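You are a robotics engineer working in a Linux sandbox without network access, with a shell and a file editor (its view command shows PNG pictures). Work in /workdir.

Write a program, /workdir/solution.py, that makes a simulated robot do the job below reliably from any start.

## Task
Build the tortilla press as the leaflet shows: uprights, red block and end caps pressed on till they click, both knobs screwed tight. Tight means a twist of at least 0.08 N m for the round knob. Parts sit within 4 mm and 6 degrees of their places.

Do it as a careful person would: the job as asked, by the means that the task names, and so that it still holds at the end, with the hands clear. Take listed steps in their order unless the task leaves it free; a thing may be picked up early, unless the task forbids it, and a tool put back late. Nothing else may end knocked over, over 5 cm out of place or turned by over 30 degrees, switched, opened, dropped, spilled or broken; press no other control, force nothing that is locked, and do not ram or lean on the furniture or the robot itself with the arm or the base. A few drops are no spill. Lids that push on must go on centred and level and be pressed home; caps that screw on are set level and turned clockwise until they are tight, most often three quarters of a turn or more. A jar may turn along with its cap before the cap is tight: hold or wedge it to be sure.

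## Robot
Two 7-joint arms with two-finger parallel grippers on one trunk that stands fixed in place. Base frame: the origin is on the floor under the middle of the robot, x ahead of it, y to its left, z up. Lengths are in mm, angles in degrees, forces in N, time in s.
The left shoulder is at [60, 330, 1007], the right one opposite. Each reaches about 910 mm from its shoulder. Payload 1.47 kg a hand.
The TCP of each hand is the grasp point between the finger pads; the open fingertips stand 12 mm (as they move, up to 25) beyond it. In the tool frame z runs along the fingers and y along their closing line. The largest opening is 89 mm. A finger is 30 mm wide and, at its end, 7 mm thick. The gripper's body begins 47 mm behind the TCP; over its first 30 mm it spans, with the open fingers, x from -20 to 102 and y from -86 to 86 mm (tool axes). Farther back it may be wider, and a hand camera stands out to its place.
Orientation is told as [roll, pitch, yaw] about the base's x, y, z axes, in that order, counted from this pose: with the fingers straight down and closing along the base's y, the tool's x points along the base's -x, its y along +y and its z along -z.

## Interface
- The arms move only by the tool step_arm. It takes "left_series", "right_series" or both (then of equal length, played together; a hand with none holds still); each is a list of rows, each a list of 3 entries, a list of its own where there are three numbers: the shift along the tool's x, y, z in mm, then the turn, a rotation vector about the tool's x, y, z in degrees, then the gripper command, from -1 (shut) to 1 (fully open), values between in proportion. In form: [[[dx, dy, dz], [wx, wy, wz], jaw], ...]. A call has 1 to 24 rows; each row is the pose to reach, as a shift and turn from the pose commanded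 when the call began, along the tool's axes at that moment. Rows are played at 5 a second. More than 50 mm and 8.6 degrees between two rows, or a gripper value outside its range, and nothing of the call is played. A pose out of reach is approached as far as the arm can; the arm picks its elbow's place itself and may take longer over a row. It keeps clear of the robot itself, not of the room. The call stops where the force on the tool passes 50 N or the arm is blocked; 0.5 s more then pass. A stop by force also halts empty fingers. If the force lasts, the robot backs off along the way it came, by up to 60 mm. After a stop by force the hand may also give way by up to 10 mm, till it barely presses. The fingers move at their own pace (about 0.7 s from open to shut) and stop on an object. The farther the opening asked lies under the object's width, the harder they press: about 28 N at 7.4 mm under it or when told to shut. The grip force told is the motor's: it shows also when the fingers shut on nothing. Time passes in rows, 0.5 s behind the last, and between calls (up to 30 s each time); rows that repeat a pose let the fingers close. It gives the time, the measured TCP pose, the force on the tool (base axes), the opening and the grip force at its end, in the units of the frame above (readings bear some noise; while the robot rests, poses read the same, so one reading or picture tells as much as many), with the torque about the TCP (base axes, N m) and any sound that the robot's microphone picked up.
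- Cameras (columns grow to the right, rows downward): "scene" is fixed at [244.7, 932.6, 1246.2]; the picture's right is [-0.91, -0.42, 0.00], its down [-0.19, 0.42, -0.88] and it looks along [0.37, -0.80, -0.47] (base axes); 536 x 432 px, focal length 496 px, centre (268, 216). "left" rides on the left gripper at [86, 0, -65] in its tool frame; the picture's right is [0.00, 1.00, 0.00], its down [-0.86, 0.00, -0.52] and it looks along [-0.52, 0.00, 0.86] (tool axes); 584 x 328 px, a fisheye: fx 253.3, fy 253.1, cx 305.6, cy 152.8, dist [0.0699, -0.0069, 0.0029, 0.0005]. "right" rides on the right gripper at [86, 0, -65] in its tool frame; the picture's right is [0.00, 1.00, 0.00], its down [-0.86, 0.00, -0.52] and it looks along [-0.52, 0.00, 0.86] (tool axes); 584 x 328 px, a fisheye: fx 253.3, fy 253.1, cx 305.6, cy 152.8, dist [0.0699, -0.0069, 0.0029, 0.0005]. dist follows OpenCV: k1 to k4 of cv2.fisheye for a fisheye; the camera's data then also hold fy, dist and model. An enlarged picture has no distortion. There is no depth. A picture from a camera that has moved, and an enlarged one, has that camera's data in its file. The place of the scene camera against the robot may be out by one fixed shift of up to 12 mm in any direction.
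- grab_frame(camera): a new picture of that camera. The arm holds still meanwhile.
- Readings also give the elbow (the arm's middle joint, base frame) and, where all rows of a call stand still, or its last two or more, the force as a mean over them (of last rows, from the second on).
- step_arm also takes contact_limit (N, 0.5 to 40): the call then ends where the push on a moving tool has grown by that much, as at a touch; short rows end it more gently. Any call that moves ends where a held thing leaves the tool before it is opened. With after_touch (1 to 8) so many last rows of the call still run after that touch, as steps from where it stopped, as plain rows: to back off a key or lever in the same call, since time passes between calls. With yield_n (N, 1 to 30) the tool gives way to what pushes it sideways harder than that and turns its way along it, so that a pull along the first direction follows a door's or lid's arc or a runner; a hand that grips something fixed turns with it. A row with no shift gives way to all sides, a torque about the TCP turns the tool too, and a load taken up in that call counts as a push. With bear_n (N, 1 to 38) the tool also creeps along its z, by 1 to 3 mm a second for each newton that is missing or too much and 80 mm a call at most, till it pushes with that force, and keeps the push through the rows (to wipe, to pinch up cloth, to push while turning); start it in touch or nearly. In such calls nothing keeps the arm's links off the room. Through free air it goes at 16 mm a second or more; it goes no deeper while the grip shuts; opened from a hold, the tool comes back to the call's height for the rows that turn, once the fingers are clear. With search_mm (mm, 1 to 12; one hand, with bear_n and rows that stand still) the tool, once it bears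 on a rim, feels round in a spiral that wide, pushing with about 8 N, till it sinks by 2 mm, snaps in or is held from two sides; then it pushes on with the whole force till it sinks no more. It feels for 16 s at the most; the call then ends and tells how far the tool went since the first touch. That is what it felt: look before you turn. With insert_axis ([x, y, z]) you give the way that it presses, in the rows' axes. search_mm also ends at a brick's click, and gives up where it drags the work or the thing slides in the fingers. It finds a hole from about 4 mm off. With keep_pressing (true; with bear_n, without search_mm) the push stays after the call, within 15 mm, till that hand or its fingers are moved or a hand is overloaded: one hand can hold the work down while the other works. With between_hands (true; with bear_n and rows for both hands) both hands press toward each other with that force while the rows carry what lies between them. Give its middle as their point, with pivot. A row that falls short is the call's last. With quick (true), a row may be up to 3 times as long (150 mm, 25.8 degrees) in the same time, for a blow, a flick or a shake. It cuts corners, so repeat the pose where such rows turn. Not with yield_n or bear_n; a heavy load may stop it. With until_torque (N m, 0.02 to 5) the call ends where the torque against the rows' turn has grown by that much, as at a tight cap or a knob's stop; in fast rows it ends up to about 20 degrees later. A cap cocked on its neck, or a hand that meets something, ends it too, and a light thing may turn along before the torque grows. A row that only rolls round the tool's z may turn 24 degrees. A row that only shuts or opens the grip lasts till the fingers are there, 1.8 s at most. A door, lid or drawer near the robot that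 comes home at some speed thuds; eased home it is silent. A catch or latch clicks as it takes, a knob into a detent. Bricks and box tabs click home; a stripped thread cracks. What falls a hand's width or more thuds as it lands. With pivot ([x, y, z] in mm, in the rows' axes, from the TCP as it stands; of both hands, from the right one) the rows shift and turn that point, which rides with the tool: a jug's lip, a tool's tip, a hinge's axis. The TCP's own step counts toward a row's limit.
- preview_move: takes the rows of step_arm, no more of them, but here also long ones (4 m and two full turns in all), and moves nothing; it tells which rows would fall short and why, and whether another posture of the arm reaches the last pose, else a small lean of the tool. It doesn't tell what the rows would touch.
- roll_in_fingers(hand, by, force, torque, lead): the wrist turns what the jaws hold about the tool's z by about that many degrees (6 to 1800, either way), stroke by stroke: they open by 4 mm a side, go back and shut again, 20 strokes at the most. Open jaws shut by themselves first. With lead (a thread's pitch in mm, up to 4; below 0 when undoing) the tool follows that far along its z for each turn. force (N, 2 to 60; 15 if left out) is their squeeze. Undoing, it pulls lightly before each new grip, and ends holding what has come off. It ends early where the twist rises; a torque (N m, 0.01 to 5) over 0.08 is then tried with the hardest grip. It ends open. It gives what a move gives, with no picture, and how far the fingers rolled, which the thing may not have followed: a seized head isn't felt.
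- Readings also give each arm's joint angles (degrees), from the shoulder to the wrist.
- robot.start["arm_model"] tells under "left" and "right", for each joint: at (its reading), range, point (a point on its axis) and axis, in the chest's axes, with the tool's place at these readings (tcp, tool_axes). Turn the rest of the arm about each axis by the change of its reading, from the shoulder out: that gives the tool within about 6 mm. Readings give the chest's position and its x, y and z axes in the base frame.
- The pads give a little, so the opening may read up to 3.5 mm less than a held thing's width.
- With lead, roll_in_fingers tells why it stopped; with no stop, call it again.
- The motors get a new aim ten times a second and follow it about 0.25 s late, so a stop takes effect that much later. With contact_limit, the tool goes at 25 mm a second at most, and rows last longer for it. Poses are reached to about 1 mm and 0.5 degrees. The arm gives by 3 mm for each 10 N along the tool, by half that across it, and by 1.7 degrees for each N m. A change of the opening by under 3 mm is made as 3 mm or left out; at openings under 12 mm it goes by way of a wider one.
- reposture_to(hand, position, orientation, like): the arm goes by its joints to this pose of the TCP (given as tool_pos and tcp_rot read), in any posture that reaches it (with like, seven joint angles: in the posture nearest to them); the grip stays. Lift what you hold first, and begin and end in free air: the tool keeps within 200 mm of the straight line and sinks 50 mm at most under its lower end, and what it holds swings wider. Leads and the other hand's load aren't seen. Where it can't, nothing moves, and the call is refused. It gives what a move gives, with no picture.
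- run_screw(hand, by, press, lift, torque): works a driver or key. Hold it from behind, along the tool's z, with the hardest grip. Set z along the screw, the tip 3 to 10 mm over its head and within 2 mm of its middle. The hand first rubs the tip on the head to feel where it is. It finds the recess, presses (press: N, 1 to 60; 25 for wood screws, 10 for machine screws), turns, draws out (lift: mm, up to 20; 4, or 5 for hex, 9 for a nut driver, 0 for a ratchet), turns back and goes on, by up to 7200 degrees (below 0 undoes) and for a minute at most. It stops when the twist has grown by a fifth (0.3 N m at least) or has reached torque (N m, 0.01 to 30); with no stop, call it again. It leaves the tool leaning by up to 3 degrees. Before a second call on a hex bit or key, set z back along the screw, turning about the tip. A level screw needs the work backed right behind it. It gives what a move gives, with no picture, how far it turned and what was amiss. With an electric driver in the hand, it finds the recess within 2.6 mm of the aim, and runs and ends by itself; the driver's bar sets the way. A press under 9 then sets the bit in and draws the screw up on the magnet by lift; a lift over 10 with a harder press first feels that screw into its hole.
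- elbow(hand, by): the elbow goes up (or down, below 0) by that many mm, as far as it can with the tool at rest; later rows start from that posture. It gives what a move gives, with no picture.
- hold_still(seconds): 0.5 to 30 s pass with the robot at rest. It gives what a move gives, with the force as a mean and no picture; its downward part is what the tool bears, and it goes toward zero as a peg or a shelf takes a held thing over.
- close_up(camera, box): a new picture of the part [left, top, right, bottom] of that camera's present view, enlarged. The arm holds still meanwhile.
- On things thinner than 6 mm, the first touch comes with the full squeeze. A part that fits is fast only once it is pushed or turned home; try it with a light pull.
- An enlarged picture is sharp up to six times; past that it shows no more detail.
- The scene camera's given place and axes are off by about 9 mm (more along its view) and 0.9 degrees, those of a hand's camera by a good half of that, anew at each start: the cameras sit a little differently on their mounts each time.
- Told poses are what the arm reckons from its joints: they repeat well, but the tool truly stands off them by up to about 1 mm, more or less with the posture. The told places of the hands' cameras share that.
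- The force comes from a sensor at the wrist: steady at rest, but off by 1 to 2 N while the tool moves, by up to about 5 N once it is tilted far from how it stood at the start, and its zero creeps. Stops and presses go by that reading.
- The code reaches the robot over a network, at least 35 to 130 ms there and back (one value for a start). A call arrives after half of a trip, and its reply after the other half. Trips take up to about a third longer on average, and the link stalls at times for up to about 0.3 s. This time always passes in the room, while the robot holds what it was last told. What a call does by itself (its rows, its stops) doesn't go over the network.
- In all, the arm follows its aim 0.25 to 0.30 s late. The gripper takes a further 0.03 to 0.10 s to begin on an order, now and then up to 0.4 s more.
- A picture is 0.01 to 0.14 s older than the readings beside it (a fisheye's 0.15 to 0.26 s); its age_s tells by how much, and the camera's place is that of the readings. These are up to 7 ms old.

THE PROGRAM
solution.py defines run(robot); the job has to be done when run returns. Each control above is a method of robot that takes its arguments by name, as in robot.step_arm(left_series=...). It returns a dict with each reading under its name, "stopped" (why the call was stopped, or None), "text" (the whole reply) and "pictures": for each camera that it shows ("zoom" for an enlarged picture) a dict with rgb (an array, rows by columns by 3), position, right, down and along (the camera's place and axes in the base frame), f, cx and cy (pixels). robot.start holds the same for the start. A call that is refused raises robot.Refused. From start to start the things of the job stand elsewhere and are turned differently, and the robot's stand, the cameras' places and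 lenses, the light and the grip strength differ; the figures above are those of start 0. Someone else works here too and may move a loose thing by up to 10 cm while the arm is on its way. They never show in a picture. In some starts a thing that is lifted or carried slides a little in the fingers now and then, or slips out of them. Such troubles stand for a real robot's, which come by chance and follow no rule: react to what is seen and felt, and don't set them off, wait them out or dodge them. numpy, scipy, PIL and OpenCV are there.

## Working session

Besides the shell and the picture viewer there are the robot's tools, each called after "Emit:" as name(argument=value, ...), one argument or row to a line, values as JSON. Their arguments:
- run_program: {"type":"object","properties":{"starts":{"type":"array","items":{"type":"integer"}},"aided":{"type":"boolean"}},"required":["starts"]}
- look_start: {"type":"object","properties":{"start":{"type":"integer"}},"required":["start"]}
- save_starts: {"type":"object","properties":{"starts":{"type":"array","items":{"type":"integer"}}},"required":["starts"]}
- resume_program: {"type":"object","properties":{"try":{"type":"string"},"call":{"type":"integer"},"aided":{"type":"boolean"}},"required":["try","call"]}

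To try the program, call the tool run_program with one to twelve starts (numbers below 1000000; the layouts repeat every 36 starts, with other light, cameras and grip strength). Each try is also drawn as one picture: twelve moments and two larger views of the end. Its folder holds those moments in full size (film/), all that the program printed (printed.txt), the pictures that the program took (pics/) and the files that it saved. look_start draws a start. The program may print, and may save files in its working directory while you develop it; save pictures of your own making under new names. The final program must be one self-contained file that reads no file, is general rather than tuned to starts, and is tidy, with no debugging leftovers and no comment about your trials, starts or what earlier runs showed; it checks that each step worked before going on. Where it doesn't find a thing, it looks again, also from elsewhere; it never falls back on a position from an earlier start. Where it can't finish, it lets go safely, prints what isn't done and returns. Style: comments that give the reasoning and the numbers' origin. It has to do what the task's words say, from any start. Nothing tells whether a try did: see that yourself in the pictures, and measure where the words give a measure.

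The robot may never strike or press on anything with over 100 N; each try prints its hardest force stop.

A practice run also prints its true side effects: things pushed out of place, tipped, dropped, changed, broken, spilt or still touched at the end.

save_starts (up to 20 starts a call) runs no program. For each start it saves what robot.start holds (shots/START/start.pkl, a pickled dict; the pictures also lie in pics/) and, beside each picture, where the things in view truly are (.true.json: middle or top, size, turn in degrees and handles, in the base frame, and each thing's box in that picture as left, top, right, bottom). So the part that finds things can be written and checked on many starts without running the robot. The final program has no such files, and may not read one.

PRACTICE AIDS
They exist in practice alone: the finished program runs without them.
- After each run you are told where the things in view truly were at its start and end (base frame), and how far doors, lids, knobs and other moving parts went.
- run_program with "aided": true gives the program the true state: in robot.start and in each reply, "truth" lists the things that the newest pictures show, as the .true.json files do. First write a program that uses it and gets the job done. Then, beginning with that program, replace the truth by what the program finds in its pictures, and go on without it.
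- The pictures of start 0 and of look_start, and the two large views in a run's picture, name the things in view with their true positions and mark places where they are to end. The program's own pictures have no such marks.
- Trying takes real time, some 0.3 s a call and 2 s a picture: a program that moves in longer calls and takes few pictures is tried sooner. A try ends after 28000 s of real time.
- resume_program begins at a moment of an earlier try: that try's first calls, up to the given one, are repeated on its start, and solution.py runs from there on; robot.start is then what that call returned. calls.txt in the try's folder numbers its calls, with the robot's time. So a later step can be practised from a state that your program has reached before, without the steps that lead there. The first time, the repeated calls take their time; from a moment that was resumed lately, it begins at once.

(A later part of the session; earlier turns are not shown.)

```bash
cd /workdir && cat src/d_vision.py src/e_arm.py
```

```text
# ----------------------------------------------------------------------------
# Pictures, and fitting a shape's edges to them
# ----------------------------------------------------------------------------
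class View:
    """An enlarged picture of a hand's camera: a plain pinhole picture."""

    def __init__(self, picture, arm):
        self.arm, self.opening = arm, arm.opening  # DEBUG
        self.arm, self.tool = arm, arm.pose
        self.hands = [(hand_shape(arm.opening), arm.pose), (hand_shape(arm.other.opening, True), arm.other.pose)]
        axes = np.array([picture["right"], picture["down"], picture["along"]], float).T
        self.camera = pose(picture["position"], Rotation.from_matrix(axes).as_matrix()) @ arm.mount_error
        self.told = self.camera @ inv(arm.mount_error)  # DEBUG
        self.focal, self.centre = picture["f"], vec(picture["cx"], picture["cy"]) - 0.5
        self.rgb = np.asarray(picture["rgb"])
        self.size = vec(*self.rgb.shape[1::-1])
        self.blurs = {}

    def project(self, points):
        q = apply(inv(self.camera), points)
        return q[..., :2] / np.maximum(q[..., 2:], 1) * self.focal + self.centre

    def shows(self, points, border=3, screens=()):
        """Which points are in the picture and behind neither a hand nor one of the screens."""
        uv, eye = self.project(points), self.camera[:3, 3]
        seen = ((uv > border) & (uv < self.size - 1 - border)).all(1)
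        seen[seen] = in_sight(points[seen], eye, self.hands, 1.5) & in_sight(points[seen], eye, screens)
        return seen

    def blurred(self, sigma):
        level = round(2 * np.log2(sigma))
        if level not in self.blurs:
            self.blurs = dict(list(self.blurs.items())[-2:])
            self.blurs[level] = cv2.GaussianBlur(self.rgb.astype(np.float32), (0, 0), 2 ** (level / 2))
        return self.blurs[level]

    def colours(self):
        """How well each pixel matches each of COLOURS, 0 to 255. The camera's cast is taken out with the
        white of the base's disc, and brightness is told against the wood in the picture. The hue, from
        red (0) to yellow (1), stays the same under the white sheen that glossy faces take on."""
        r, g, b = (self.blurred(1) / self.arm.white).transpose(2, 0, 1) + 1
        hue, vivid = (g - b) / np.maximum(r - b, 3), (r - b) / r
        wood = ramp(hue, 0.4, 0.47) * ramp(vivid, 0.12, 0.22)
        bright = r / (np.median(r[wood > 0.8]) if (wood > 0.8).mean() > 0.03 else 125)
        hole_width = 2 * int(0.04 * self.focal) + 1     # a 12 mm hole, from 150 mm or farther
        around = cv2.morphologyEx(r, cv2.MORPH_CLOSE, np.ones((hole_width, hole_width), np.uint8))
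        pale = ramp(vivid, 0.22, 0.12) * ramp(bright, 0.42, 0.6)
        maps = {"wood": wood * ramp(vivid, 0.56, 0.46) * ramp(bright, 0.6, 0.85),
                "yellow": ramp(hue, 0.54, 0.59) * ramp(vivid, 0.33, 0.42),
                "brown": ramp(hue, 0.47, 0.41) * ramp(bright, 0.95, 0.75) * ramp(vivid, 0.02, 0.12)
                         * np.maximum(ramp(hue, 0.12, 0.2), ramp(vivid, 0.5, 0.35)),
                "red": ramp(hue, 0.24, 0.16) * ramp(vivid, 0.25, 0.42) * ramp(bright, 0.3, 0.5),
                "black": ramp(vivid, 0.25, 0.14) * ramp(bright, 0.6, 0.42),
                "pale": pale, "steel": ramp(vivid, 0.26, 0.14),
                "hole": ramp(r / around, 0.8, 0.55), "gaudy": ramp(vivid, 0.6, 0.68), "tinted": wood}
        return (255 * np.dstack([maps[name] for name in COLOURS])).astype(np.uint8)


def in_sight(points, eye, screens, grow=-0.3):
    """Which points have none of the screens, each a shape and its pose, between them and the eye."""
    seen = np.ones(len(points), bool)
    for shape, T in screens:
        back = inv(T)
        seen[seen] = ~shape.hides(apply(back, points[seen]), apply(back, eye), grow)
    return seen


def ramp(x, nought, one):
    return np.clip((x - nought) / (one - nought), 0, 1)


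def sample(image, uv):
    uv = np.clip(uv, -1e4, 1e4).astype(np.float32)
    return cv2.remap(image, uv[..., 0], uv[..., 1], cv2.INTER_LINEAR, borderMode=cv2.BORDER_REPLICATE)


def contrast(slope):
    """The strength of a relative change of colour. Shadows change only the brightness, so hue counts more."""
    bright = slope.mean(-1, keepdims=True)
    return np.sqrt(bright[..., 0] ** 2 + 4 * ((slope - bright) ** 2).sum(-1))


class Body:
    """A rigid group of (shape, place) that is to be fitted. Its pose T may be off by spread: three lengths
    and three angles, along and about the given axes. screens: what may stand before it."""

    def __init__(self, members, T, spread, screens=(), axes=AXES):
        self.members, self.start, self.T, self.screens = members, T, T, list(screens)
        both = block_diag(axes, axes)
        self.prior = both @ np.diag(1 / np.square(spread)) @ both.T
        self.score = 0.0    # the share of its visible edges that were found, 0 to 1

    def edges(self, eye):
        """What an eye sees of its edges, in its own frame: points, directions, weights, kinds and second normals."""
        placed, columns = [(shape, self.T @ place) for shape, place in self.members], []
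        for k, (shape, place) in enumerate(self.members):
            points, along, weight, kind, inward = shape.edges(apply(inv(placed[k][1]), eye))
            seen = in_sight(apply(placed[k][1], points), eye, self.screens + placed[:k] + placed[k + 1:])
            R = place[:3, :3].T
            columns.append([c[seen] for c in (apply(place, points), along @ R, weight, kind, inward @ R)])
        return [np.concatenate(c) for c in zip(*columns)]

    def spots(self, eye):
        """What an eye sees of its coloured spots, in its own frame: points, colours and weights."""
        placed, rows = [(shape, self.T @ place) for shape, place in self.members], []
        for k, (shape, place) in enumerate(self.members):
            spots = shape.seen_spots(apply(inv(placed[k][1]), eye))
            spots = spots[in_sight(apply(placed[k][1], spots[:, :3]), eye, placed[:k] + placed[k + 1:])]
            rows.append(np.c_[apply(place, spots[:, :3]), spots[:, 3:5]])
        return np.concatenate(rows)

    def doubt(self, eye, hand, origin, radius):
        """The covariance of its pose at the origin that a picture of the edges round there would leave.
        Faults of the shapes do not average out, so a picture is taken as 12 readings of 0.3 mm."""
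        points, along, weight = self.edges(eye)[:3]
        points, along = apply(self.T, points), along @ self.T[:3, :3].T
        weight = weight * (np.linalg.norm(np.cross(points - origin, unit(eye - origin)), axis=1) < radius)
        weight *= in_sight(points, eye, [hand], 1.5)
        across = unit(np.cross(along, eye - points))
        J = np.c_[across, np.radians(np.cross(points - origin, across))]
        return np.linalg.inv(J.T @ (J * weight[:, None]) * 12 / max(weight.sum(), 40) / 0.3 ** 2 + np.eye(6) / 100)


class Crossings:
    """What a picture shows across each visible edge sample of a body, within span mm."""

    def __init__(self, view, body, span):
        self.view, self.body, T = view, body, body.T
        columns = body.edges(view.camera[:3, 3])
        seen = view.shows(apply(T, columns[0]), 4)
        self.points, along, self.weight, kind, inward = (c[seen] for c in columns)
        if not len(self.points):
            return
        self.scale = view.focal / max(np.median(apply(inv(view.camera) @ T, self.points)[:, 2]), 60)
        step = max(1.0, span * self.scale / 9)
        count = min(9, np.ceil(span * self.scale) + 2)
        self.steps = step * np.arange(-count, count + 1)
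        self.uv = view.project(apply(T, self.points))
        tangent = unit(view.project(apply(T, self.points + along)) - self.uv)
        self.normal = np.c_[-tangent[:, 1], tangent[:, 0]]
        image = view.blurred(max(0.8, 0.6 * step))
        across = np.r_[self.steps[0] - step, self.steps, self.steps[-1] + step]
        line = self.uv[:, None] + across[None, :, None] * self.normal[:, None]
        colours = np.mean([sample(image, line + k * tangent[:, None]) for k in (-3, -1.5, 0, 1.5, 3)], 0)
        slope = (colours[:, 2:] - colours[:, :-2]) / (colours[:, 2:] + colours[:, :-2] + 40)
        strength = contrast(slope)
        # A shiny rod has bright streaks of its own, so only its change from grey to wood counts.
        strength[kind == METAL] = 1.5 * np.abs(slope[..., 0] - slope[..., 2])[kind == METAL]
        darker = np.sign(((view.project(apply(T, self.points + unit(inward))) - self.uv) * self.normal).sum(1))
        strength[(kind == HOLE)[:, None] & (slope.mean(-1) * darker[:, None] > 0)] *= 0.2
        before, after = np.roll(strength, 1, 1), np.roll(strength, -1, 1)
        is_peak = (strength >= before) & (strength > after)
        is_peak[:, [0, -1]] = False
        self.peaks = self.steps + step * np.clip(0.5 * (before - after) / np.minimum(before + after - 2 * strength, -1e-9), -1, 1)
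        # Grain and noise give about 0.01, the faintest true edges 0.02, dark parts 0.1 and more.
        self.merit = is_peak * strength ** 2 / (strength ** 2 + 0.025 ** 2) * (0.6 + 0.4 * strength / strength.max(1, keepdims=True).clip(1e-6))

    def match(self, spread):
        """For each sample, the way in mm to the best edge within about spread mm, and that edge's merit."""
        now = ((self.view.project(apply(self.body.T, self.points)) - self.uv) * self.normal).sum(1)
        ways = (self.peaks - now[:, None]) / self.scale
        merit = self.merit * np.exp(-0.5 * (ways / max(spread, 1 / self.scale)) ** 2)
        rows, best = np.arange(len(now)), merit.argmax(1)
        return ways[rows, best], merit[rows, best]

    def slopes(self):
        """How each sample moves across its edge with a nudge of the body, and with one of the camera."""
        camera, T = self.view.camera, self.body.T
        world = apply(T, self.points)
        q = apply(inv(camera), world)
        g = np.c_[self.normal, -(self.normal * q[:, :2]).sum(1) / q[:, 2]] * self.view.focal / self.scale / q[:, 2:]
        outer = g @ camera[:3, :3].T
        return np.c_[outer, np.radians(np.cross(world - T[:3, 3], outer))], -np.c_[g, np.radians(np.cross(q, g))]


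def fit_all(bodies, views, spans, shaky=(), shake=()):
    """Moves the bodies till their edges lie on those in the views, looking within ever smaller spans.
    shaky: lists of views whose camera is off its told pose by the same, up to about shake; it is moved too.
    Returns those moves, in the cameras' axes."""
    priors = [body.prior for body in bodies] + [np.diag(1 / np.square(shake)) for _ in shaky]
    moves = [np.eye(4) for _ in shaky]
    for span in spans:
        sets = [Crossings(view, body, span) for body in bodies for view in views]
        sets = [c for c in sets if len(c.points) > 5]
        for share in (0.6, 0.45, 0.3, 0.3):
            H = block_diag(*priors)
            b = -H @ np.ravel([difference(body.T, body.start) for body in bodies] + [difference(T, np.eye(4)) for T in moves])
            for c in sets:
                way, merit = c.match(share * span)
                # Errors of neighbouring samples go together: a picture is worth about 40 readings of 0.25 mm.
                w = c.weight * merit / (1 + (way / (0.3 * span)) ** 2) * min(1, 40 / c.weight.sum()) / 0.25 ** 2
                by_body, by_camera = c.slopes()
                J = np.hstack([by_body * (c.body is body) for body in bodies] + [by_camera * (c.view in group) for group in shaky])
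                H, b = H + J.T @ (J * w[:, None]), b + J.T @ (w * way)
            steps = np.linalg.solve(H, b).reshape(-1, 6)
            for body, step in zip(bodies, steps):
                body.T = nudged(body.T, step)
            for k, step in enumerate(steps[len(bodies):]):
                moves[k] = moves[k] @ nudged(np.eye(4), step)
                for view in shaky[k]:
                    view.camera = view.camera @ nudged(np.eye(4), step)
    for body in bodies:
        own = [c for c in sets if c.body is body]
        body.score = sum(c.weight @ c.match(0.5 * spans[-1])[1] for c in own) / max(sum(c.weight.sum() for c in own), 1)
    return moves


def fit(members, T, views, spread, spans=(6, 3, 1.5), screens=()):
    """Fits one body. Returns its score and its pose."""
    body = Body(members, T, spread, screens)
    fit_all([body], views, spans)
    return body.score, body.T


def best_of(results):
    return max(results, key=lambda result: result[0])


def alone(shape):
    return [(shape, np.eye(4))]


# ----------------------------------------------------------------------------
# The arms
# ----------------------------------------------------------------------------
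DOWN = np.diag([-1.0, 1.0, -1.0])   # the tool's axes at roll, pitch and yaw 0
UPPER_ARM, FOREARM = 297.7, 351.2   # these four lengths are those of robot.start["arm_model"]
WRIST_BACK, WRIST_ASIDE = 247.0, 76.0
WRIST_RADIUS = 52.0


class Trouble(Exception):
    """A step did not work out."""


def hand_rotation(twist, swing=(0, 0, 0)):
    """The fingers down and turned by twist about the vertical, then swung by a level rotation vector."""
    return turn(swing, 1) @ turn(Z, twist) @ DOWN


def twist_and_swing(R):
    swing = aligning(-Z, R[:, 2])
    return heading(swing.T @ R @ DOWN @ X), rotvec(swing)


class Arm:
    def __init__(self, link, side):
        self.link, self.side = link, side
        self.sign = 1 if side == "left" else -1
        start = link.robot.start
        self.model, self.chest = start["arm_model"][side], pose(start["chest position"], np.array(start["chest axes"]).T)
        self.shoulder = apply(self.chest, self.model["point"][0])
        self.lens = {key: start["pictures"][side][key] for key in ("f", "fy", "cx", "cy", "dist")}
        self.picture_size = start["pictures"][side]["rgb"].shape[1::-1]
        self.mount_error = np.eye(4)
        self.white = np.float32([1.07, 1.02, 0.91])     # warm daylight, until the disc has been seen
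        self.asked_opening = FULL_OPENING
        self.held, self.in_hand, self.width = None, None, 0.0   # a Thing, its pose in the tool frame, the opening
        self.busy = False

    def reading(self, name):
        return np.array(self.link.last[f"{self.side}_{name}"], float)

    @property
    def pose(self):
        R = Rotation.from_euler("xyz", self.reading("tcp_rot"), degrees=True).as_matrix()
        return pose(self.reading("tool_pos"), R @ DOWN)

    @property
    def opening(self):
        return float(self.reading("opening"))

    @property
    def force(self):
        return self.reading("contact_force")

    @property
    def roll(self):
        return -self.sign * self.reading("joint angles")[6]

    @property
    def other(self):
        return self.link.arms[self.sign > 0]

    def balls(self):
        """Hand and forearm, roughly, for the other hand to keep clear of: x, y, z and radius."""
        hand = np.array([(0, 0, 8, 24), (0, 0, -20, 34), (0, 30, -55, 38), (0, -30, -55, 38), (0, 0, -110, 60),
                         (0, 0, -170, 48), (0, 0, -220, 48), (0, 0, -270, 48), (90, 0, -72, 24), (55, 0, -100, 20)], float)
        wrist = apply(self.links(self.reading("joint angles"))[5], self.model["point"][5])
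        forearm = np.c_[np.linspace(wrist, self.reading("elbow"), 7), np.full(7, WRIST_RADIUS)]
        return np.r_[np.c_[apply(self.pose, hand[:, :3]), hand[:, 3]], forearm]

    def posture(self, tools):
        """For a stack of tool poses: the share of the arm's length needed, the last joint's angle
        (about the tool's z, 0 with the camera away from the shoulder) and the wrist's place."""
        z, hub = tools[..., :3, 2], tools[..., :3, 3] - WRIST_BACK * tools[..., :3, 2]
        out = hub - self.shoulder
        ahead = unit(np.cross(z, np.cross(Z, out)))
        wrist = hub - WRIST_ASIDE * ahead
        stretch = np.linalg.norm(wrist - self.shoulder, axis=-1) / (UPPER_ARM + FOREARM)
        x = tools[..., :3, 0]
        return stretch, np.degrees(np.arctan2((np.cross(ahead, x) * z).sum(-1), (ahead * x).sum(-1))), wrist

    def links(self, angles):
        """How each link stands at these joint angles, against the model."""
        model = self.model
        turns = turn(unit(np.array(model["axis"])), (angles - model["at"])[:, None])
        joints = [pose(point - R @ point, R) for point, R in zip(np.array(model["point"]), turns)]
        return list(itertools.accumulate(joints, np.matmul, initial=self.chest))

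    def tool_at(self, angles):
        """The tool's pose at these joint angles, to about 6 mm."""
        return self.links(angles)[-1] @ pose(self.model["tcp"], np.array(self.model["tool_axes"]).T)

    def angles_for(self, T):
        """Joint angles that reach T with the elbow up and all joints well inside their ranges, or None."""
        low, high = np.array(self.model["range"]).T
        easy = vec(-self.sign * heading(T[:3, 3] - self.shoulder), 10, 0, 100, 0, 70, 0)
        weights = 1 / vec(600, 900, 400, 3000, 1000, 1500, 3000)

        def misfit(angles):
            tight = np.maximum(np.maximum(low + 25 - angles, angles - high + 25), 0)
            return np.r_[difference(self.tool_at(angles), T) * (0.1, 0.1, 0.1, 0.5, 0.5, 0.5), (angles - easy) * weights, tight / 60]

        fits = [least_squares(misfit, easy + (0, 0, 0, 0, 0, bend, roll), bounds=(low + 3, high - 3), max_nfev=40)
                for bend in (0, -90) for roll in (-120, 0, 120)]
        best = min(fits, key=lambda result: result.cost)
        return best.x if np.abs(best.fun[:6]).max() < 0.5 else None

    def within_reach(self, T):
        """T, drawn level toward the shoulder if it needs over 95 % of the arm's length."""
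        while self.posture(T)[0] > 0.95:
            T = shifted(T, 4 * unit((self.shoulder - self.posture(T)[2]) * (1, 1, 0.3)))
        return T

    def rows(self, poses):
        local = [inv(self.pose) @ T for T in poses]
        jaw = float(np.clip(2 * self.asked_opening / FULL_OPENING - 1, -1, 1))
        return [[T[:3, 3].tolist(), rotvec(T[:3, :3]).tolist(), jaw] for T in local]

    def follow(self, poses, **options):
        """Plays poses, one a row, and tells why the arm stopped short, if it did."""
        for k in range(0, len(poses), 22):
            chunk = list(poses[k:k + 22])
            # The arm ends a little off its aim; a row more keeps the first step of a call legal.
            chunk = line_poses(self.pose, chunk[0], 49, 8.4) + chunk[1:]
            if len(chunk) > 24:
                return "it fell short"
            stopped = self.link.call("step_arm", **{self.side + "_series": self.rows(chunk)}, **options)["stopped"]
            self.check_hold()
            if stopped:
                return stopped
        return None

    def move(self, T, step=45, **options):
        return self.follow(line_poses(self.pose, T, step), **options)

    def shift(self, offset, step=45, **options):
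        return self.move(shifted(self.pose, offset), step, **options)

    def stay(self, count=1, **options):
        return self.link.call("step_arm", **{self.side + "_series": self.rows([self.pose] * count)}, **options)

    def grip(self, opening):
        self.asked_opening = opening
        self.stay()

    def check_hold(self):
        """Held parts are 18 mm wide at least, and the fingers shut as soon as one is gone."""
        if self.held and self.opening < self.width - 4:
            thing, self.held = self.held, None
            thing.sure = False
            raise Trouble(f"the {thing.shape.name} slipped out of the fingers")

    def reaches(self, poses):
        """Whether the arm, from its present posture, can follow these poses."""
        kept = [poses[k] for k in np.unique(np.linspace(0, len(poses) - 1, 24).round().astype(int))]
        return "fall short" not in self.link.call("preview_move", **{self.side + "_series": self.rows(kept)})["text"]

    @property
    def contorted(self):
        """The arm picks its elbow's place as it goes, and in time winds its first and third joints against each other."""
        angles = np.abs(self.reading("joint angles"))
        return angles[0] > 125 or angles[2] > 100 or angles[4] > 135 or self.reading("elbow")[2] < self.shoulder[2]

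    def reposture(self, T, angles):
        """Goes to T by the joints, in the posture nearest to the angles; tells whether there was a way."""
        orientation = Rotation.from_matrix(T[:3, :3] @ DOWN).as_euler("xyz", degrees=True).tolist()
        try:
            self.link.call("reposture_to", hand=self.side, position=T[:3, 3].tolist(), orientation=orientation, like=angles.tolist())
        except Trouble:
            return False
        self.check_hold()
        return True

    def look(self, point, radius):
        """An enlarged picture of so many mm around a point."""
        if self.link.moved:     # a picture is up to 0.26 s old, and the arm settles for some tenths more
            self.link.call("hold_still", seconds=0.5)
        q = apply(inv(self.pose @ CAMERA_MOUNT @ self.mount_error), point)
        x, y = q[:2] / max(q[2], 30)
        half = float(np.clip(radius * np.linalg.norm(q) / max(q[2], 30) ** 2, 0.2, 0.9))
        # The picture comes square, as wide as the box, so a flat box can reach past the fisheye's top.
        lens = self.lens
        K = np.array([[lens["f"], 0, lens["cx"]], [0, lens["fy"], lens["cy"]], [0, 0, 1]])
        ends = cv2.fisheye.distortPoints(np.array([[[x - half, y], [x + half, y]]]), K, vec(*lens["dist"]))[0]
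        width, height = self.picture_size
        left = int(np.clip(ends[0, 0], 0, width - 60))
        right = int(np.clip(ends[1, 0], left + 60, width))
        row = int(np.clip(ends[:, 1].mean(), 8, height - 8))
        reply = self.link.call("close_up", camera=self.side, box=[left, row - 8, right, row + 8])
        return View(reply["pictures"]["zoom"], self)


def line_poses(A, B, step, degrees=8.0):
    """Even steps from A to B, without A."""
    way = difference(B, A)
    count = int(max(1, np.ceil(np.linalg.norm(way[:3]) / step), np.ceil(np.linalg.norm(way[3:]) / degrees)))
    return [nudged(A, way * k / count) for k in range(1, count + 1)]


class Link:
    """Makes the calls and keeps the newest readings."""

    def __init__(self, robot):
        self.robot, self.last, self.moved = robot, robot.start, False
        self.clicks = 0
        self.arms = [Arm(self, "left"), Arm(self, "right")]

    def call(self, name, **arguments):
        try:
            reply = getattr(self.robot, name)(**arguments)
        except self.robot.Refused as refusal:
            log("REFUSED", name, refusal)  # DEBUG
            raise Trouble(f"{name} was refused: {refusal}") from refusal
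        if "left_tool_pos" in reply:
            self.last = reply
            for arm in self.arms:
                if arm.held:
                    arm.held.T = arm.pose @ arm.in_hand
        if name != "preview_move":
            self.moved = name not in ("hold_still", "close_up")
        self.clicks += any(line.startswith("heard") and "snap" in line for line in reply["text"].splitlines())
        trace_call(self, name, arguments, reply)  # DEBUG
        return reply
```

```bash
cd /workdir && cat src/f_bench.py src/g_plan.py
```

```text
# ----------------------------------------------------------------------------
# The bench: what lies where, and how much room it leaves
# ----------------------------------------------------------------------------
FAR = 60.0      # room beyond this many mm is of no interest
FLAT_THINGS = (PLATE_BOARD, LEVER_BOARD, CLUTTER)
MARGIN = 12.0   # kept round the bulky parts of the hand, which are modelled roughly


class Thing:
    def __init__(self, shape, T):
        self.shape, self.T = shape, T
        self.seat = None    # its pose in the press frame, once it is mounted
        self.sure = False   # whether it has been seen from near by to lie so

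    @property
    def middle(self):
        return apply(self.T, self.shape.middle)


class Bench:
    def __init__(self):
        self.things, self.table = [], 0.0
        self.phantoms = []      # shapes and places that a near look did not bear out

    def every(self, *shapes):
        return [thing for thing in self.things if thing.shape in shapes]

    def loose(self, shape):
        return [thing for thing in self.every(shape) if thing.seat is None]

    @property
    def mounted(self):
        return [thing for thing in self.things if thing.seat is not None]

    @property
    def frame(self):
        """The base and the uprights in it: they stand rigidly together, while the other parts have play."""
        return [thing for thing in self.mounted if thing.shape in (BASE, CHEEK, POST)]

    @property
    def press(self):
        """The press frame."""
        return self.every(BASE)[0].T

    @press.setter
    def press(self, T):
        for thing in self.mounted:
            thing.T = T @ thing.seat

    def screens(self, skip, near):
        """The things that may hide something near a point from a camera above."""
        return [(thing.shape, thing.T) for thing in self.things if thing not in skip and thing.shape not in FLAT_THINGS
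                and np.linalg.norm(thing.middle - near) < thing.shape.radius + 190]

    def room(self, points, skip=(), table=True):
        """How far each point is from the nearest thing."""
        flat = points.reshape(-1, 3)
        room = flat[:, 2] - self.table if table else np.full(len(flat), 2 * FAR)
        for thing in self.things:
            if thing not in skip:
                corners = apply(thing.T, thing.shape.corners)
                near = np.flatnonzero(((flat > corners.min(0) - 2 * FAR) & (flat < corners.max(0) + 2 * FAR)).all(1))
                room[near] = np.minimum(room[near], thing.shape.distance(apply(inv(thing.T), flat[near])))
        return room.reshape(points.shape[:-1])

    def hand_room(self, arm, tools, opening, skip=(), now=False):
        """The least room round the hand and its wrist, for a stack of tool poses.
        The other hand counts if it is at work, or if the move is to be made now."""
        balls = hand_balls(opening)
        points = np.concatenate([apply_each(tools, balls[:, :3]), arm.posture(tools)[2][:, None]], 1)
        radii = np.r_[balls[:, 3] + MARGIN * balls[:, 4], WRIST_RADIUS + MARGIN]
        room = self.room(points, skip) - radii
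        if now or arm.other.busy:
            for ball in arm.other.balls():
                room = np.minimum(room, np.linalg.norm(points - ball[:3], axis=-1) - ball[3] - radii)
        return np.minimum(room.min(1), FAR)

    def path_room(self, arm, poses):
        """The least room round the hand and what it holds, along a path."""
        tools, skip = np.array(poses), [arm.held]
        room = self.hand_room(arm, tools, max(arm.opening, arm.asked_opening), skip, now=True).min()
        if arm.held:
            outline = apply(arm.in_hand, np.r_[arm.held.shape.corners, arm.held.shape.samples[::3, :3]])
            room = min(room, self.room(apply_each(tools, outline), skip).min())
        return room


def ways(bench, arm, T):
    """Free paths to T: near by, straight there; else up, across and down, as low as leaves 25 mm of room,
    with the hand twisting the short way round or the long one."""
    start = arm.pose
    distance, turning = gap(T, start)
    straight = line_poses(start, T, 15, 5)
    ends = min(bench.path_room(arm, [start]), bench.path_room(arm, [T]))
    if distance < 160 and turning < 30 and bench.path_room(arm, straight) > min(ends - 1, 20):
        yield line_poses(start, T, 45)
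    (twist, swing), (last_twist, last_swing) = twist_and_swing(start[:3, :3]), twist_and_swing(T[:3, :3])
    short = wrap(last_twist - twist)
    # A far move stays 130 mm up, over things that may have been moved or missed.
    lowest = max(start[2, 3], T[2, 3], bench.table + 130 * (distance > 200))
    for by in sorted((short, short - 360 * np.sign(short)), key=lambda by: (abs(arm.roll - by) > 190, abs(by))):
        count = int(max(distance / 40, np.hypot(by, np.linalg.norm(last_swing - swing)) / 7.5) + 1)
        level = [pose(start[:3, 3] + s * (T - start)[:3, 3], hand_rotation(twist + s * by, swing + s * (last_swing - swing)))
                 for s in np.linspace(0, 1, count + 1)]
        for height in lowest + np.arange(0, 330, 30):
            across = [arm.within_reach(shifted(P, (height - P[2, 3]) * Z)) for P in level]
            if bench.path_room(arm, across) > 25:
                yield line_poses(start, across[0], 45)[:-1] + across + line_poses(across[-1], T, 45)
                break


def unwind(bench, arm, T):
    """Takes the arm by its joints to an easy posture over T. The tool may then sink by 50 mm and stray sideways,
    so this is done well above everything; and in steps, if it would stray too far."""
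    def raised(P):
        return arm.within_reach(shifted(P, max(bench.table + 240 - P[2, 3], 0) * Z))

    log("unwind", arm.side, arm.reading("joint angles"), bool(arm.held))  # DEBUG
    easy = arm.angles_for(T)
    if easy is None:
        raise Trouble(f"the {arm.side} arm has no posture for its place")
    arm.move(raised(arm.pose))
    first = arm.reading("joint angles")
    if not arm.reposture(raised(T), easy):
        for angles in np.linspace(first, easy, int(np.abs(easy - first).max() / 45) + 2)[1:]:
            if bench.path_room(arm, [raised(arm.tool_at(angles))]) > 40:
                arm.reposture(raised(arm.tool_at(angles)), angles)


def travel(bench, arm, T, then=None):
    """Takes the tool to T, in a posture that also lets it go on to a further pose, with some turn to spare."""
    further = [] if then is None else [then @ pose(rotation=turn(Z, spare)) for spare in (0, 5, -5)]
    for unwound in (False, True):
        if unwound:
            unwind(bench, arm, T)
        elif arm.contorted and not arm.held and gap(T, arm.pose)[0] > 160:
            continue
        for poses in ways(bench, arm, T):
            if arm.reaches(poses + further):
                stopped = arm.follow(poses)
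                if stopped:
                    raise Trouble(f"the {arm.side} hand was stopped on its way: {stopped}")
                if max(gap(arm.pose, T)) < 6 and not (further and arm.contorted and not arm.held and not unwound):
                    return
                log("travel: short", gap(arm.pose, T), arm.reading("joint angles"))  # DEBUG
                break
    raise Trouble(f"the {arm.side} hand finds no way to its place")


def park(bench, arm):
    """Takes a hand out to its own side, clear of the other arm's work."""
    place = vec(360, arm.sign * 470, bench.table + 290)
    if np.linalg.norm(arm.pose[:3, 3] - place) > 30:
        options = np.array([pose(place, hand_rotation(twist)) for twist in range(0, 360, 10)])
        travel(bench, arm, options[np.argmin(np.abs(arm.posture(options)[1] - np.clip(arm.roll, -110, 110)))])


# ----------------------------------------------------------------------------
# Choosing a grasp, and a place to lay a part down where one grasp will not do
# ----------------------------------------------------------------------------
LEAN_LIMIT = 62     # beyond this the wrist comes down to the table
REGRASP_COST = 5    # all costs are about 1 for what is a little awkward
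APPROACH = 36.0     # the fingers come and go along their length over this distance


class Grasps:
    """All ways to hold a shape, as tool poses in its frame; [k, t] is way k on its twin t."""

    def __init__(self, shape):
        tools, self.widths, costs, contacts = [], [], [], []
        for axis, width, points in shape.holds:
            tip = tip_reach(width)
            pad = np.array([(x, width / 2 - 1.2, tip - z) for x in np.arange(-13.5, 14, 3) for z in np.arange(1.5, 39, 3)])
            balls = hand_balls(width + 8)
            for point, a, past, side in itertools.product(points, range(0, 360, 15), (-6, -3, 0, 3, 6.5, 12, 18), (1, -1)):
                z = turn(axis, a) @ np.roll(axis, 1)
                G = pose(point + (past - tip) * z, np.array([np.cross(side * axis, z), side * axis, z]).T)
                touching = apply(G, pad[shape.distance(apply(G, pad)) < 0] * (1, 0, 1))
                area = 9 * len(touching)
                if area < 80 or (shape.distance(apply(G, balls[:, :3])) - balls[:, 3] - 4 * balls[:, 4]).min() < 3:
                    continue
                contact = touching.mean(0)
                # Two pads of 28 N at a friction of 0.5 hold 28 N mm for each mm that the contact spreads.
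                spread = np.linalg.norm(touching - contact, axis=1).mean()
                strain = 0.01 * shape.grams * (np.linalg.norm(contact - shape.middle) + 5) / (28 * spread)
                tools.append(G), self.widths.append(width), contacts.append(apply(inv(G), contact))
                costs.append(250 / area + 4 * strain)
        self.tools = np.array(shape.twins)[None] @ np.array(tools)[:, None]
        self.widths, self.costs, self.contacts = np.array(self.widths), np.array(costs), np.array(contacts)


grasps_of = functools.cache(Grasps)


def lean(tools):
    return np.degrees(np.arccos(np.clip(-tools[..., 2, 2], -1, 1)))


def arm_cost(arm, tools, lean_limit=LEAN_LIMIT):
    """Grows as the hand leans, the arm nears its full length or folds up, and the last joint nears its stop."""
    stretch, roll, wrist = arm.posture(tools)
    cost = (lean(tools) / 45) ** 2 + (np.maximum(stretch - 0.86, 0) / 0.06) ** 2 + (np.maximum(0.5 - stretch, 0) / 0.1) ** 2
    cost += (np.maximum(np.abs(roll) - 120, 0) / 40) ** 2
    cost += (np.maximum(-arm.sign * wrist[..., 1] - 0.5 * (wrist[..., 0] - 250), 0) / 80) ** 2     # across the trunk
    cost += (np.maximum(290 - np.hypot(wrist[..., 0], 0.7 * wrist[..., 1]), 0) / 25) ** 2           # close before it
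    if arm.other.busy:  # seen from above, the two arms have to stay apart from the shoulders to the hands
        def outline(arm, tools):
            hub = tools[..., :2, 3] - WRIST_BACK * tools[..., :2, 2]
            return hub[..., None, :] + np.linspace(0, 0.7, 6)[:, None] * (arm.shoulder[:2] - hub)[..., None, :]

        apart = np.linalg.norm(outline(arm, tools)[..., None, :] - outline(arm.other, arm.other.pose), axis=-1).min((-1, -2))
        cost += (np.maximum(210 - apart, 0) / 20) ** 2
    return np.where((lean(tools) > lean_limit) | (stretch > 0.965) | (stretch < 0.36), np.inf, cost)


def hand_cost(bench, arm, tools, widths, play, thing, lean_limit=LEAN_LIMIT, way_in=None):
    """The cost of each tool pose with the fingers open by play round the thing, and of getting there
    along the fingers. The thing itself is left out; with way_in, the shut hand also comes that way."""
    cost = arm_cost(arm, tools, lean_limit)
    if way_in is not None:
        cost = np.maximum(cost, arm_cost(arm, pose(-way_in) @ tools, lean_limit))
    for width in np.unique(widths):
        room = np.full(len(tools), FAR)
        moves = [(width, 0 * Z, 0), (width + play, 0 * Z, 0), (width + play, 0 * Z, APPROACH / 2), (width + play, 0 * Z, APPROACH)]
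        for opening, offset, back in moves + ([] if way_in is None else [(width, -way_in, 0)]):
            left = np.flatnonzero((widths == width) & np.isfinite(cost) & (room > 1.5))
            if len(left):
                there = pose(offset) @ tools[left] @ pose((0, 0, -back))
                room[left] = np.minimum(room[left], bench.hand_room(arm, there, opening, [thing]))
        cost += np.where(widths != width, 0, np.where(room > 1.5, 2.5 / np.maximum(room, 1), np.inf))
    return cost


class Goal:
    """A pose for a part, the way in which it gets there, how far the hand may lean there,
    and the point of the part that the hand's camera should see meanwhile."""

    def __init__(self, T, way_in=-20 * Z, lean_limit=LEAN_LIMIT, watch=None):
        self.T, self.way_in, self.lean_limit, self.watch = T, way_in, lean_limit, watch

    def costs(self, bench, arm, thing, tools, widths):
        """For tool poses in the part's frame, with a last axis for its twins."""
        stack, widths = (self.T @ tools).reshape(-1, 4, 4), np.repeat(widths, tools.shape[-3])
        cost = hand_cost(bench, arm, stack, widths, RELEASE_PLAY, thing, self.lean_limit, self.way_in)
        if self.watch is not None:
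            sight = np.einsum("nji,nj->ni", stack[:, :3, :3], apply(self.T, self.watch) - stack[:, :3, 3]) - CAMERA_MOUNT[:3, 3]
            off_axis = np.abs(np.degrees(np.arctan2(-sight[:, 0], sight[:, 2])) - 32)     # it sees from -5 to 68 degrees
            cost += np.minimum((np.maximum(off_axis - 32, 0) / 5) ** 2, 4)
            spot, eyes = apply(self.T, self.watch) - self.way_in, (stack @ CAMERA_MOUNT)[:, :3, 3] - self.way_in
            cost += 2 * ~in_sight(eyes, spot, bench.screens([thing], spot))
        return cost.reshape(tools.shape[:-2])


RELEASE_PLAY = 9


def resting(shape, up, yaw, spot):
    """The pose of a shape that lies on a spot with its direction up pointing upward."""
    R = turn(Z, yaw) @ aligning(up, Z)
    return pose(np.r_[spot[:2] - (R @ shape.middle)[:2], spot[2] - (shape.corners @ R.T)[:, 2].min()], R)


def free_spot(bench, thing):
    """The roomiest flat place for a part, on the base's disc, a board or the table between them."""
    spots = [bench.press[:3, 3]]
    for board in bench.every(PLATE_BOARD, LEVER_BOARD):
        inset = min(thing.shape.radius, 70) + 5
        spots += [apply(board.T, (x, y, 0)) for x in np.linspace(inset - 165, 165 - inset, 9)
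                  for y in np.linspace(inset - 120, 120 - inset, 7)]
    spots = np.array(spots)
    flats = bench.every(PLATE_BOARD, LEVER_BOARD, BASE)
    room = bench.room(spots + 15 * Z, flats + [thing], table=False) - thing.shape.radius
    for board in flats:
        for low, high in board.shape.boxes[1:]:
            room = np.minimum(room, np.linalg.norm(spots - apply(board.T, (low + high) / 2), axis=1) - 25 - thing.shape.radius)
    # Both the part's own side and a point 540 mm ahead, where a hand can lean every way, are near.
    handy = vec(540, np.clip(thing.middle[1], -330, 330), 0)
    return spots[np.argmax(np.minimum(room, 60) - 0.15 * np.linalg.norm((spots - handy)[:, :2], axis=1))]


def stopovers(bench, thing):
    spot = free_spot(bench, thing)
    return [Goal(resting(thing.shape, up, yaw, spot)) for up in thing.shape.rests
            for yaw in (range(0, 360, 30) if abs(up[2]) < 1 or len(thing.shape.twins) < 24 else [0])]


def pick_options(bench, arm, thing, skew):
    """For each way to hold the thing: the cost of taking it so, the tool pose and the opening to come with.
    skew turns the hand out of true, about the vertical and about the level line along the pads;
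    the shutting fingers then turn the part, which lets the arm reach a part that lies across, far away."""
    grasps = grasps_of(thing.shape)
    count, twins = grasps.tools.shape[:2]
    tools, widths = (thing.T @ grasps.tools).reshape(-1, 4, 4), np.repeat(grasps.widths, twins)
    plays = [(16, 0), (9, 1.5)]
    if any(skew):
        contacts = np.einsum("nij,nj->ni", tools[:, :3, :3], np.repeat(grasps.contacts, twins, 0)) + tools[:, :3, 3]
        R = turn(Z, skew[0]) @ turn(unit(np.cross(Z, tools[:, :3, 1])), skew[1])
        tools[:, :3, 3] = contacts + np.einsum("nij,nj->ni", R, tools[:, :3, 3] - contacts)
        tools[:, :3, :3] = R @ tools[:, :3, :3]
        plays = [(14 + 0.75 * abs(skew[0]) + 0.3 * abs(skew[1]), 2 + 0.1 * abs(skew[0]) + 0.2 * abs(skew[1]))]
    costs = np.array([hand_cost(bench, arm, tools, widths, play, thing) + extra for play, extra in plays])
    best = costs.min(0).reshape(count, twins).argmin(1) + twins * np.arange(count)
    openings = widths + np.array(plays)[costs.argmin(0), 0]
    return costs.min(0)[best] + grasps.costs, tools[best], openings[best], grasps.tools.reshape(-1, 4, 4)[best]


class Plan:
    def __init__(self, cost, arm, thing, tool, opening, grasp, width, goal):
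        self.cost, self.arm, self.thing, self.opening, self.width, self.goal = cost, arm, thing, opening, width, goal
        self.tool = inv(thing.T) @ tool     # where the tool goes, in the part's frame
        self.in_hand = inv(grasp)           # where the part then is, in the tool frame


def plan_move(bench, arms, things, goal, shun=(), stops=True):
    """The cheapest first move of one of the things toward the goal, with up to two stopovers; or None.
    shun: tool poses that have failed."""
    grasps = grasps_of(things[0].shape)
    picks = functools.cache(functools.partial(pick_options, bench))

    def place_costs(place, thing):
        return np.array([place.costs(bench, arm, thing, grasps.tools, grasps.widths).min(1) for arm in arms])

    def cheapest(things, targets, skews):
        plans = []
        for thing, (a, arm), skew in itertools.product(things, enumerate(arms), skews):
            cost, tools, openings, holds = picks(arm, thing, skew)
            for failed in shun:     # a trace over 2.9 is a turn of under 18 degrees
                cost = cost + 6 * (np.einsum("nij,ij->n", tools[:, :3, :3], failed[:3, :3]) > 2.9)
            for place, costs, rest in targets:
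                k = np.argmin(cost + costs[a])
                plans.append(Plan(cost[k] + costs[a, k] + rest, arm, thing, tools[k], openings[k], holds[k], grasps.widths[k], place))
        return min(plans, key=lambda plan: plan.cost)

    direct = (goal, place_costs(goal, None), 0)
    plan = cheapest(things, [direct], [(0, 0)])
    if plan.cost > REGRASP_COST + 4 and stops:
        thing = min(things, key=lambda thing: (min(picks(arm, thing, (0, 0))[0].min() for arm in arms), thing.middle[0]))
        places = stopovers(bench, thing)
        costs = np.array([place_costs(place, thing) for place in places])
        rest = (costs + direct[1] + grasps.costs).min((1, 2)) + REGRASP_COST
        hops = np.array([(costs + c + grasps.costs).min((1, 2)) for c in costs]) + REGRASP_COST
        targets = [direct, *zip(places, costs, np.minimum(rest, (hops + rest).min(1)))]
        plan = min(plan, cheapest([thing], targets, [(0, 0)]), key=lambda plan: plan.cost)
        if not np.isfinite(plan.cost) or arm_cost(plan.arm, plan.thing.T @ plan.tool) > 4:
            skews = list(itertools.product((0, -12, 12, -24, 24), (0, -10, 10)))
            plan = min(plan, cheapest([thing], targets, skews), key=lambda plan: plan.cost)
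    return plan if np.isfinite(plan.cost) else None
```

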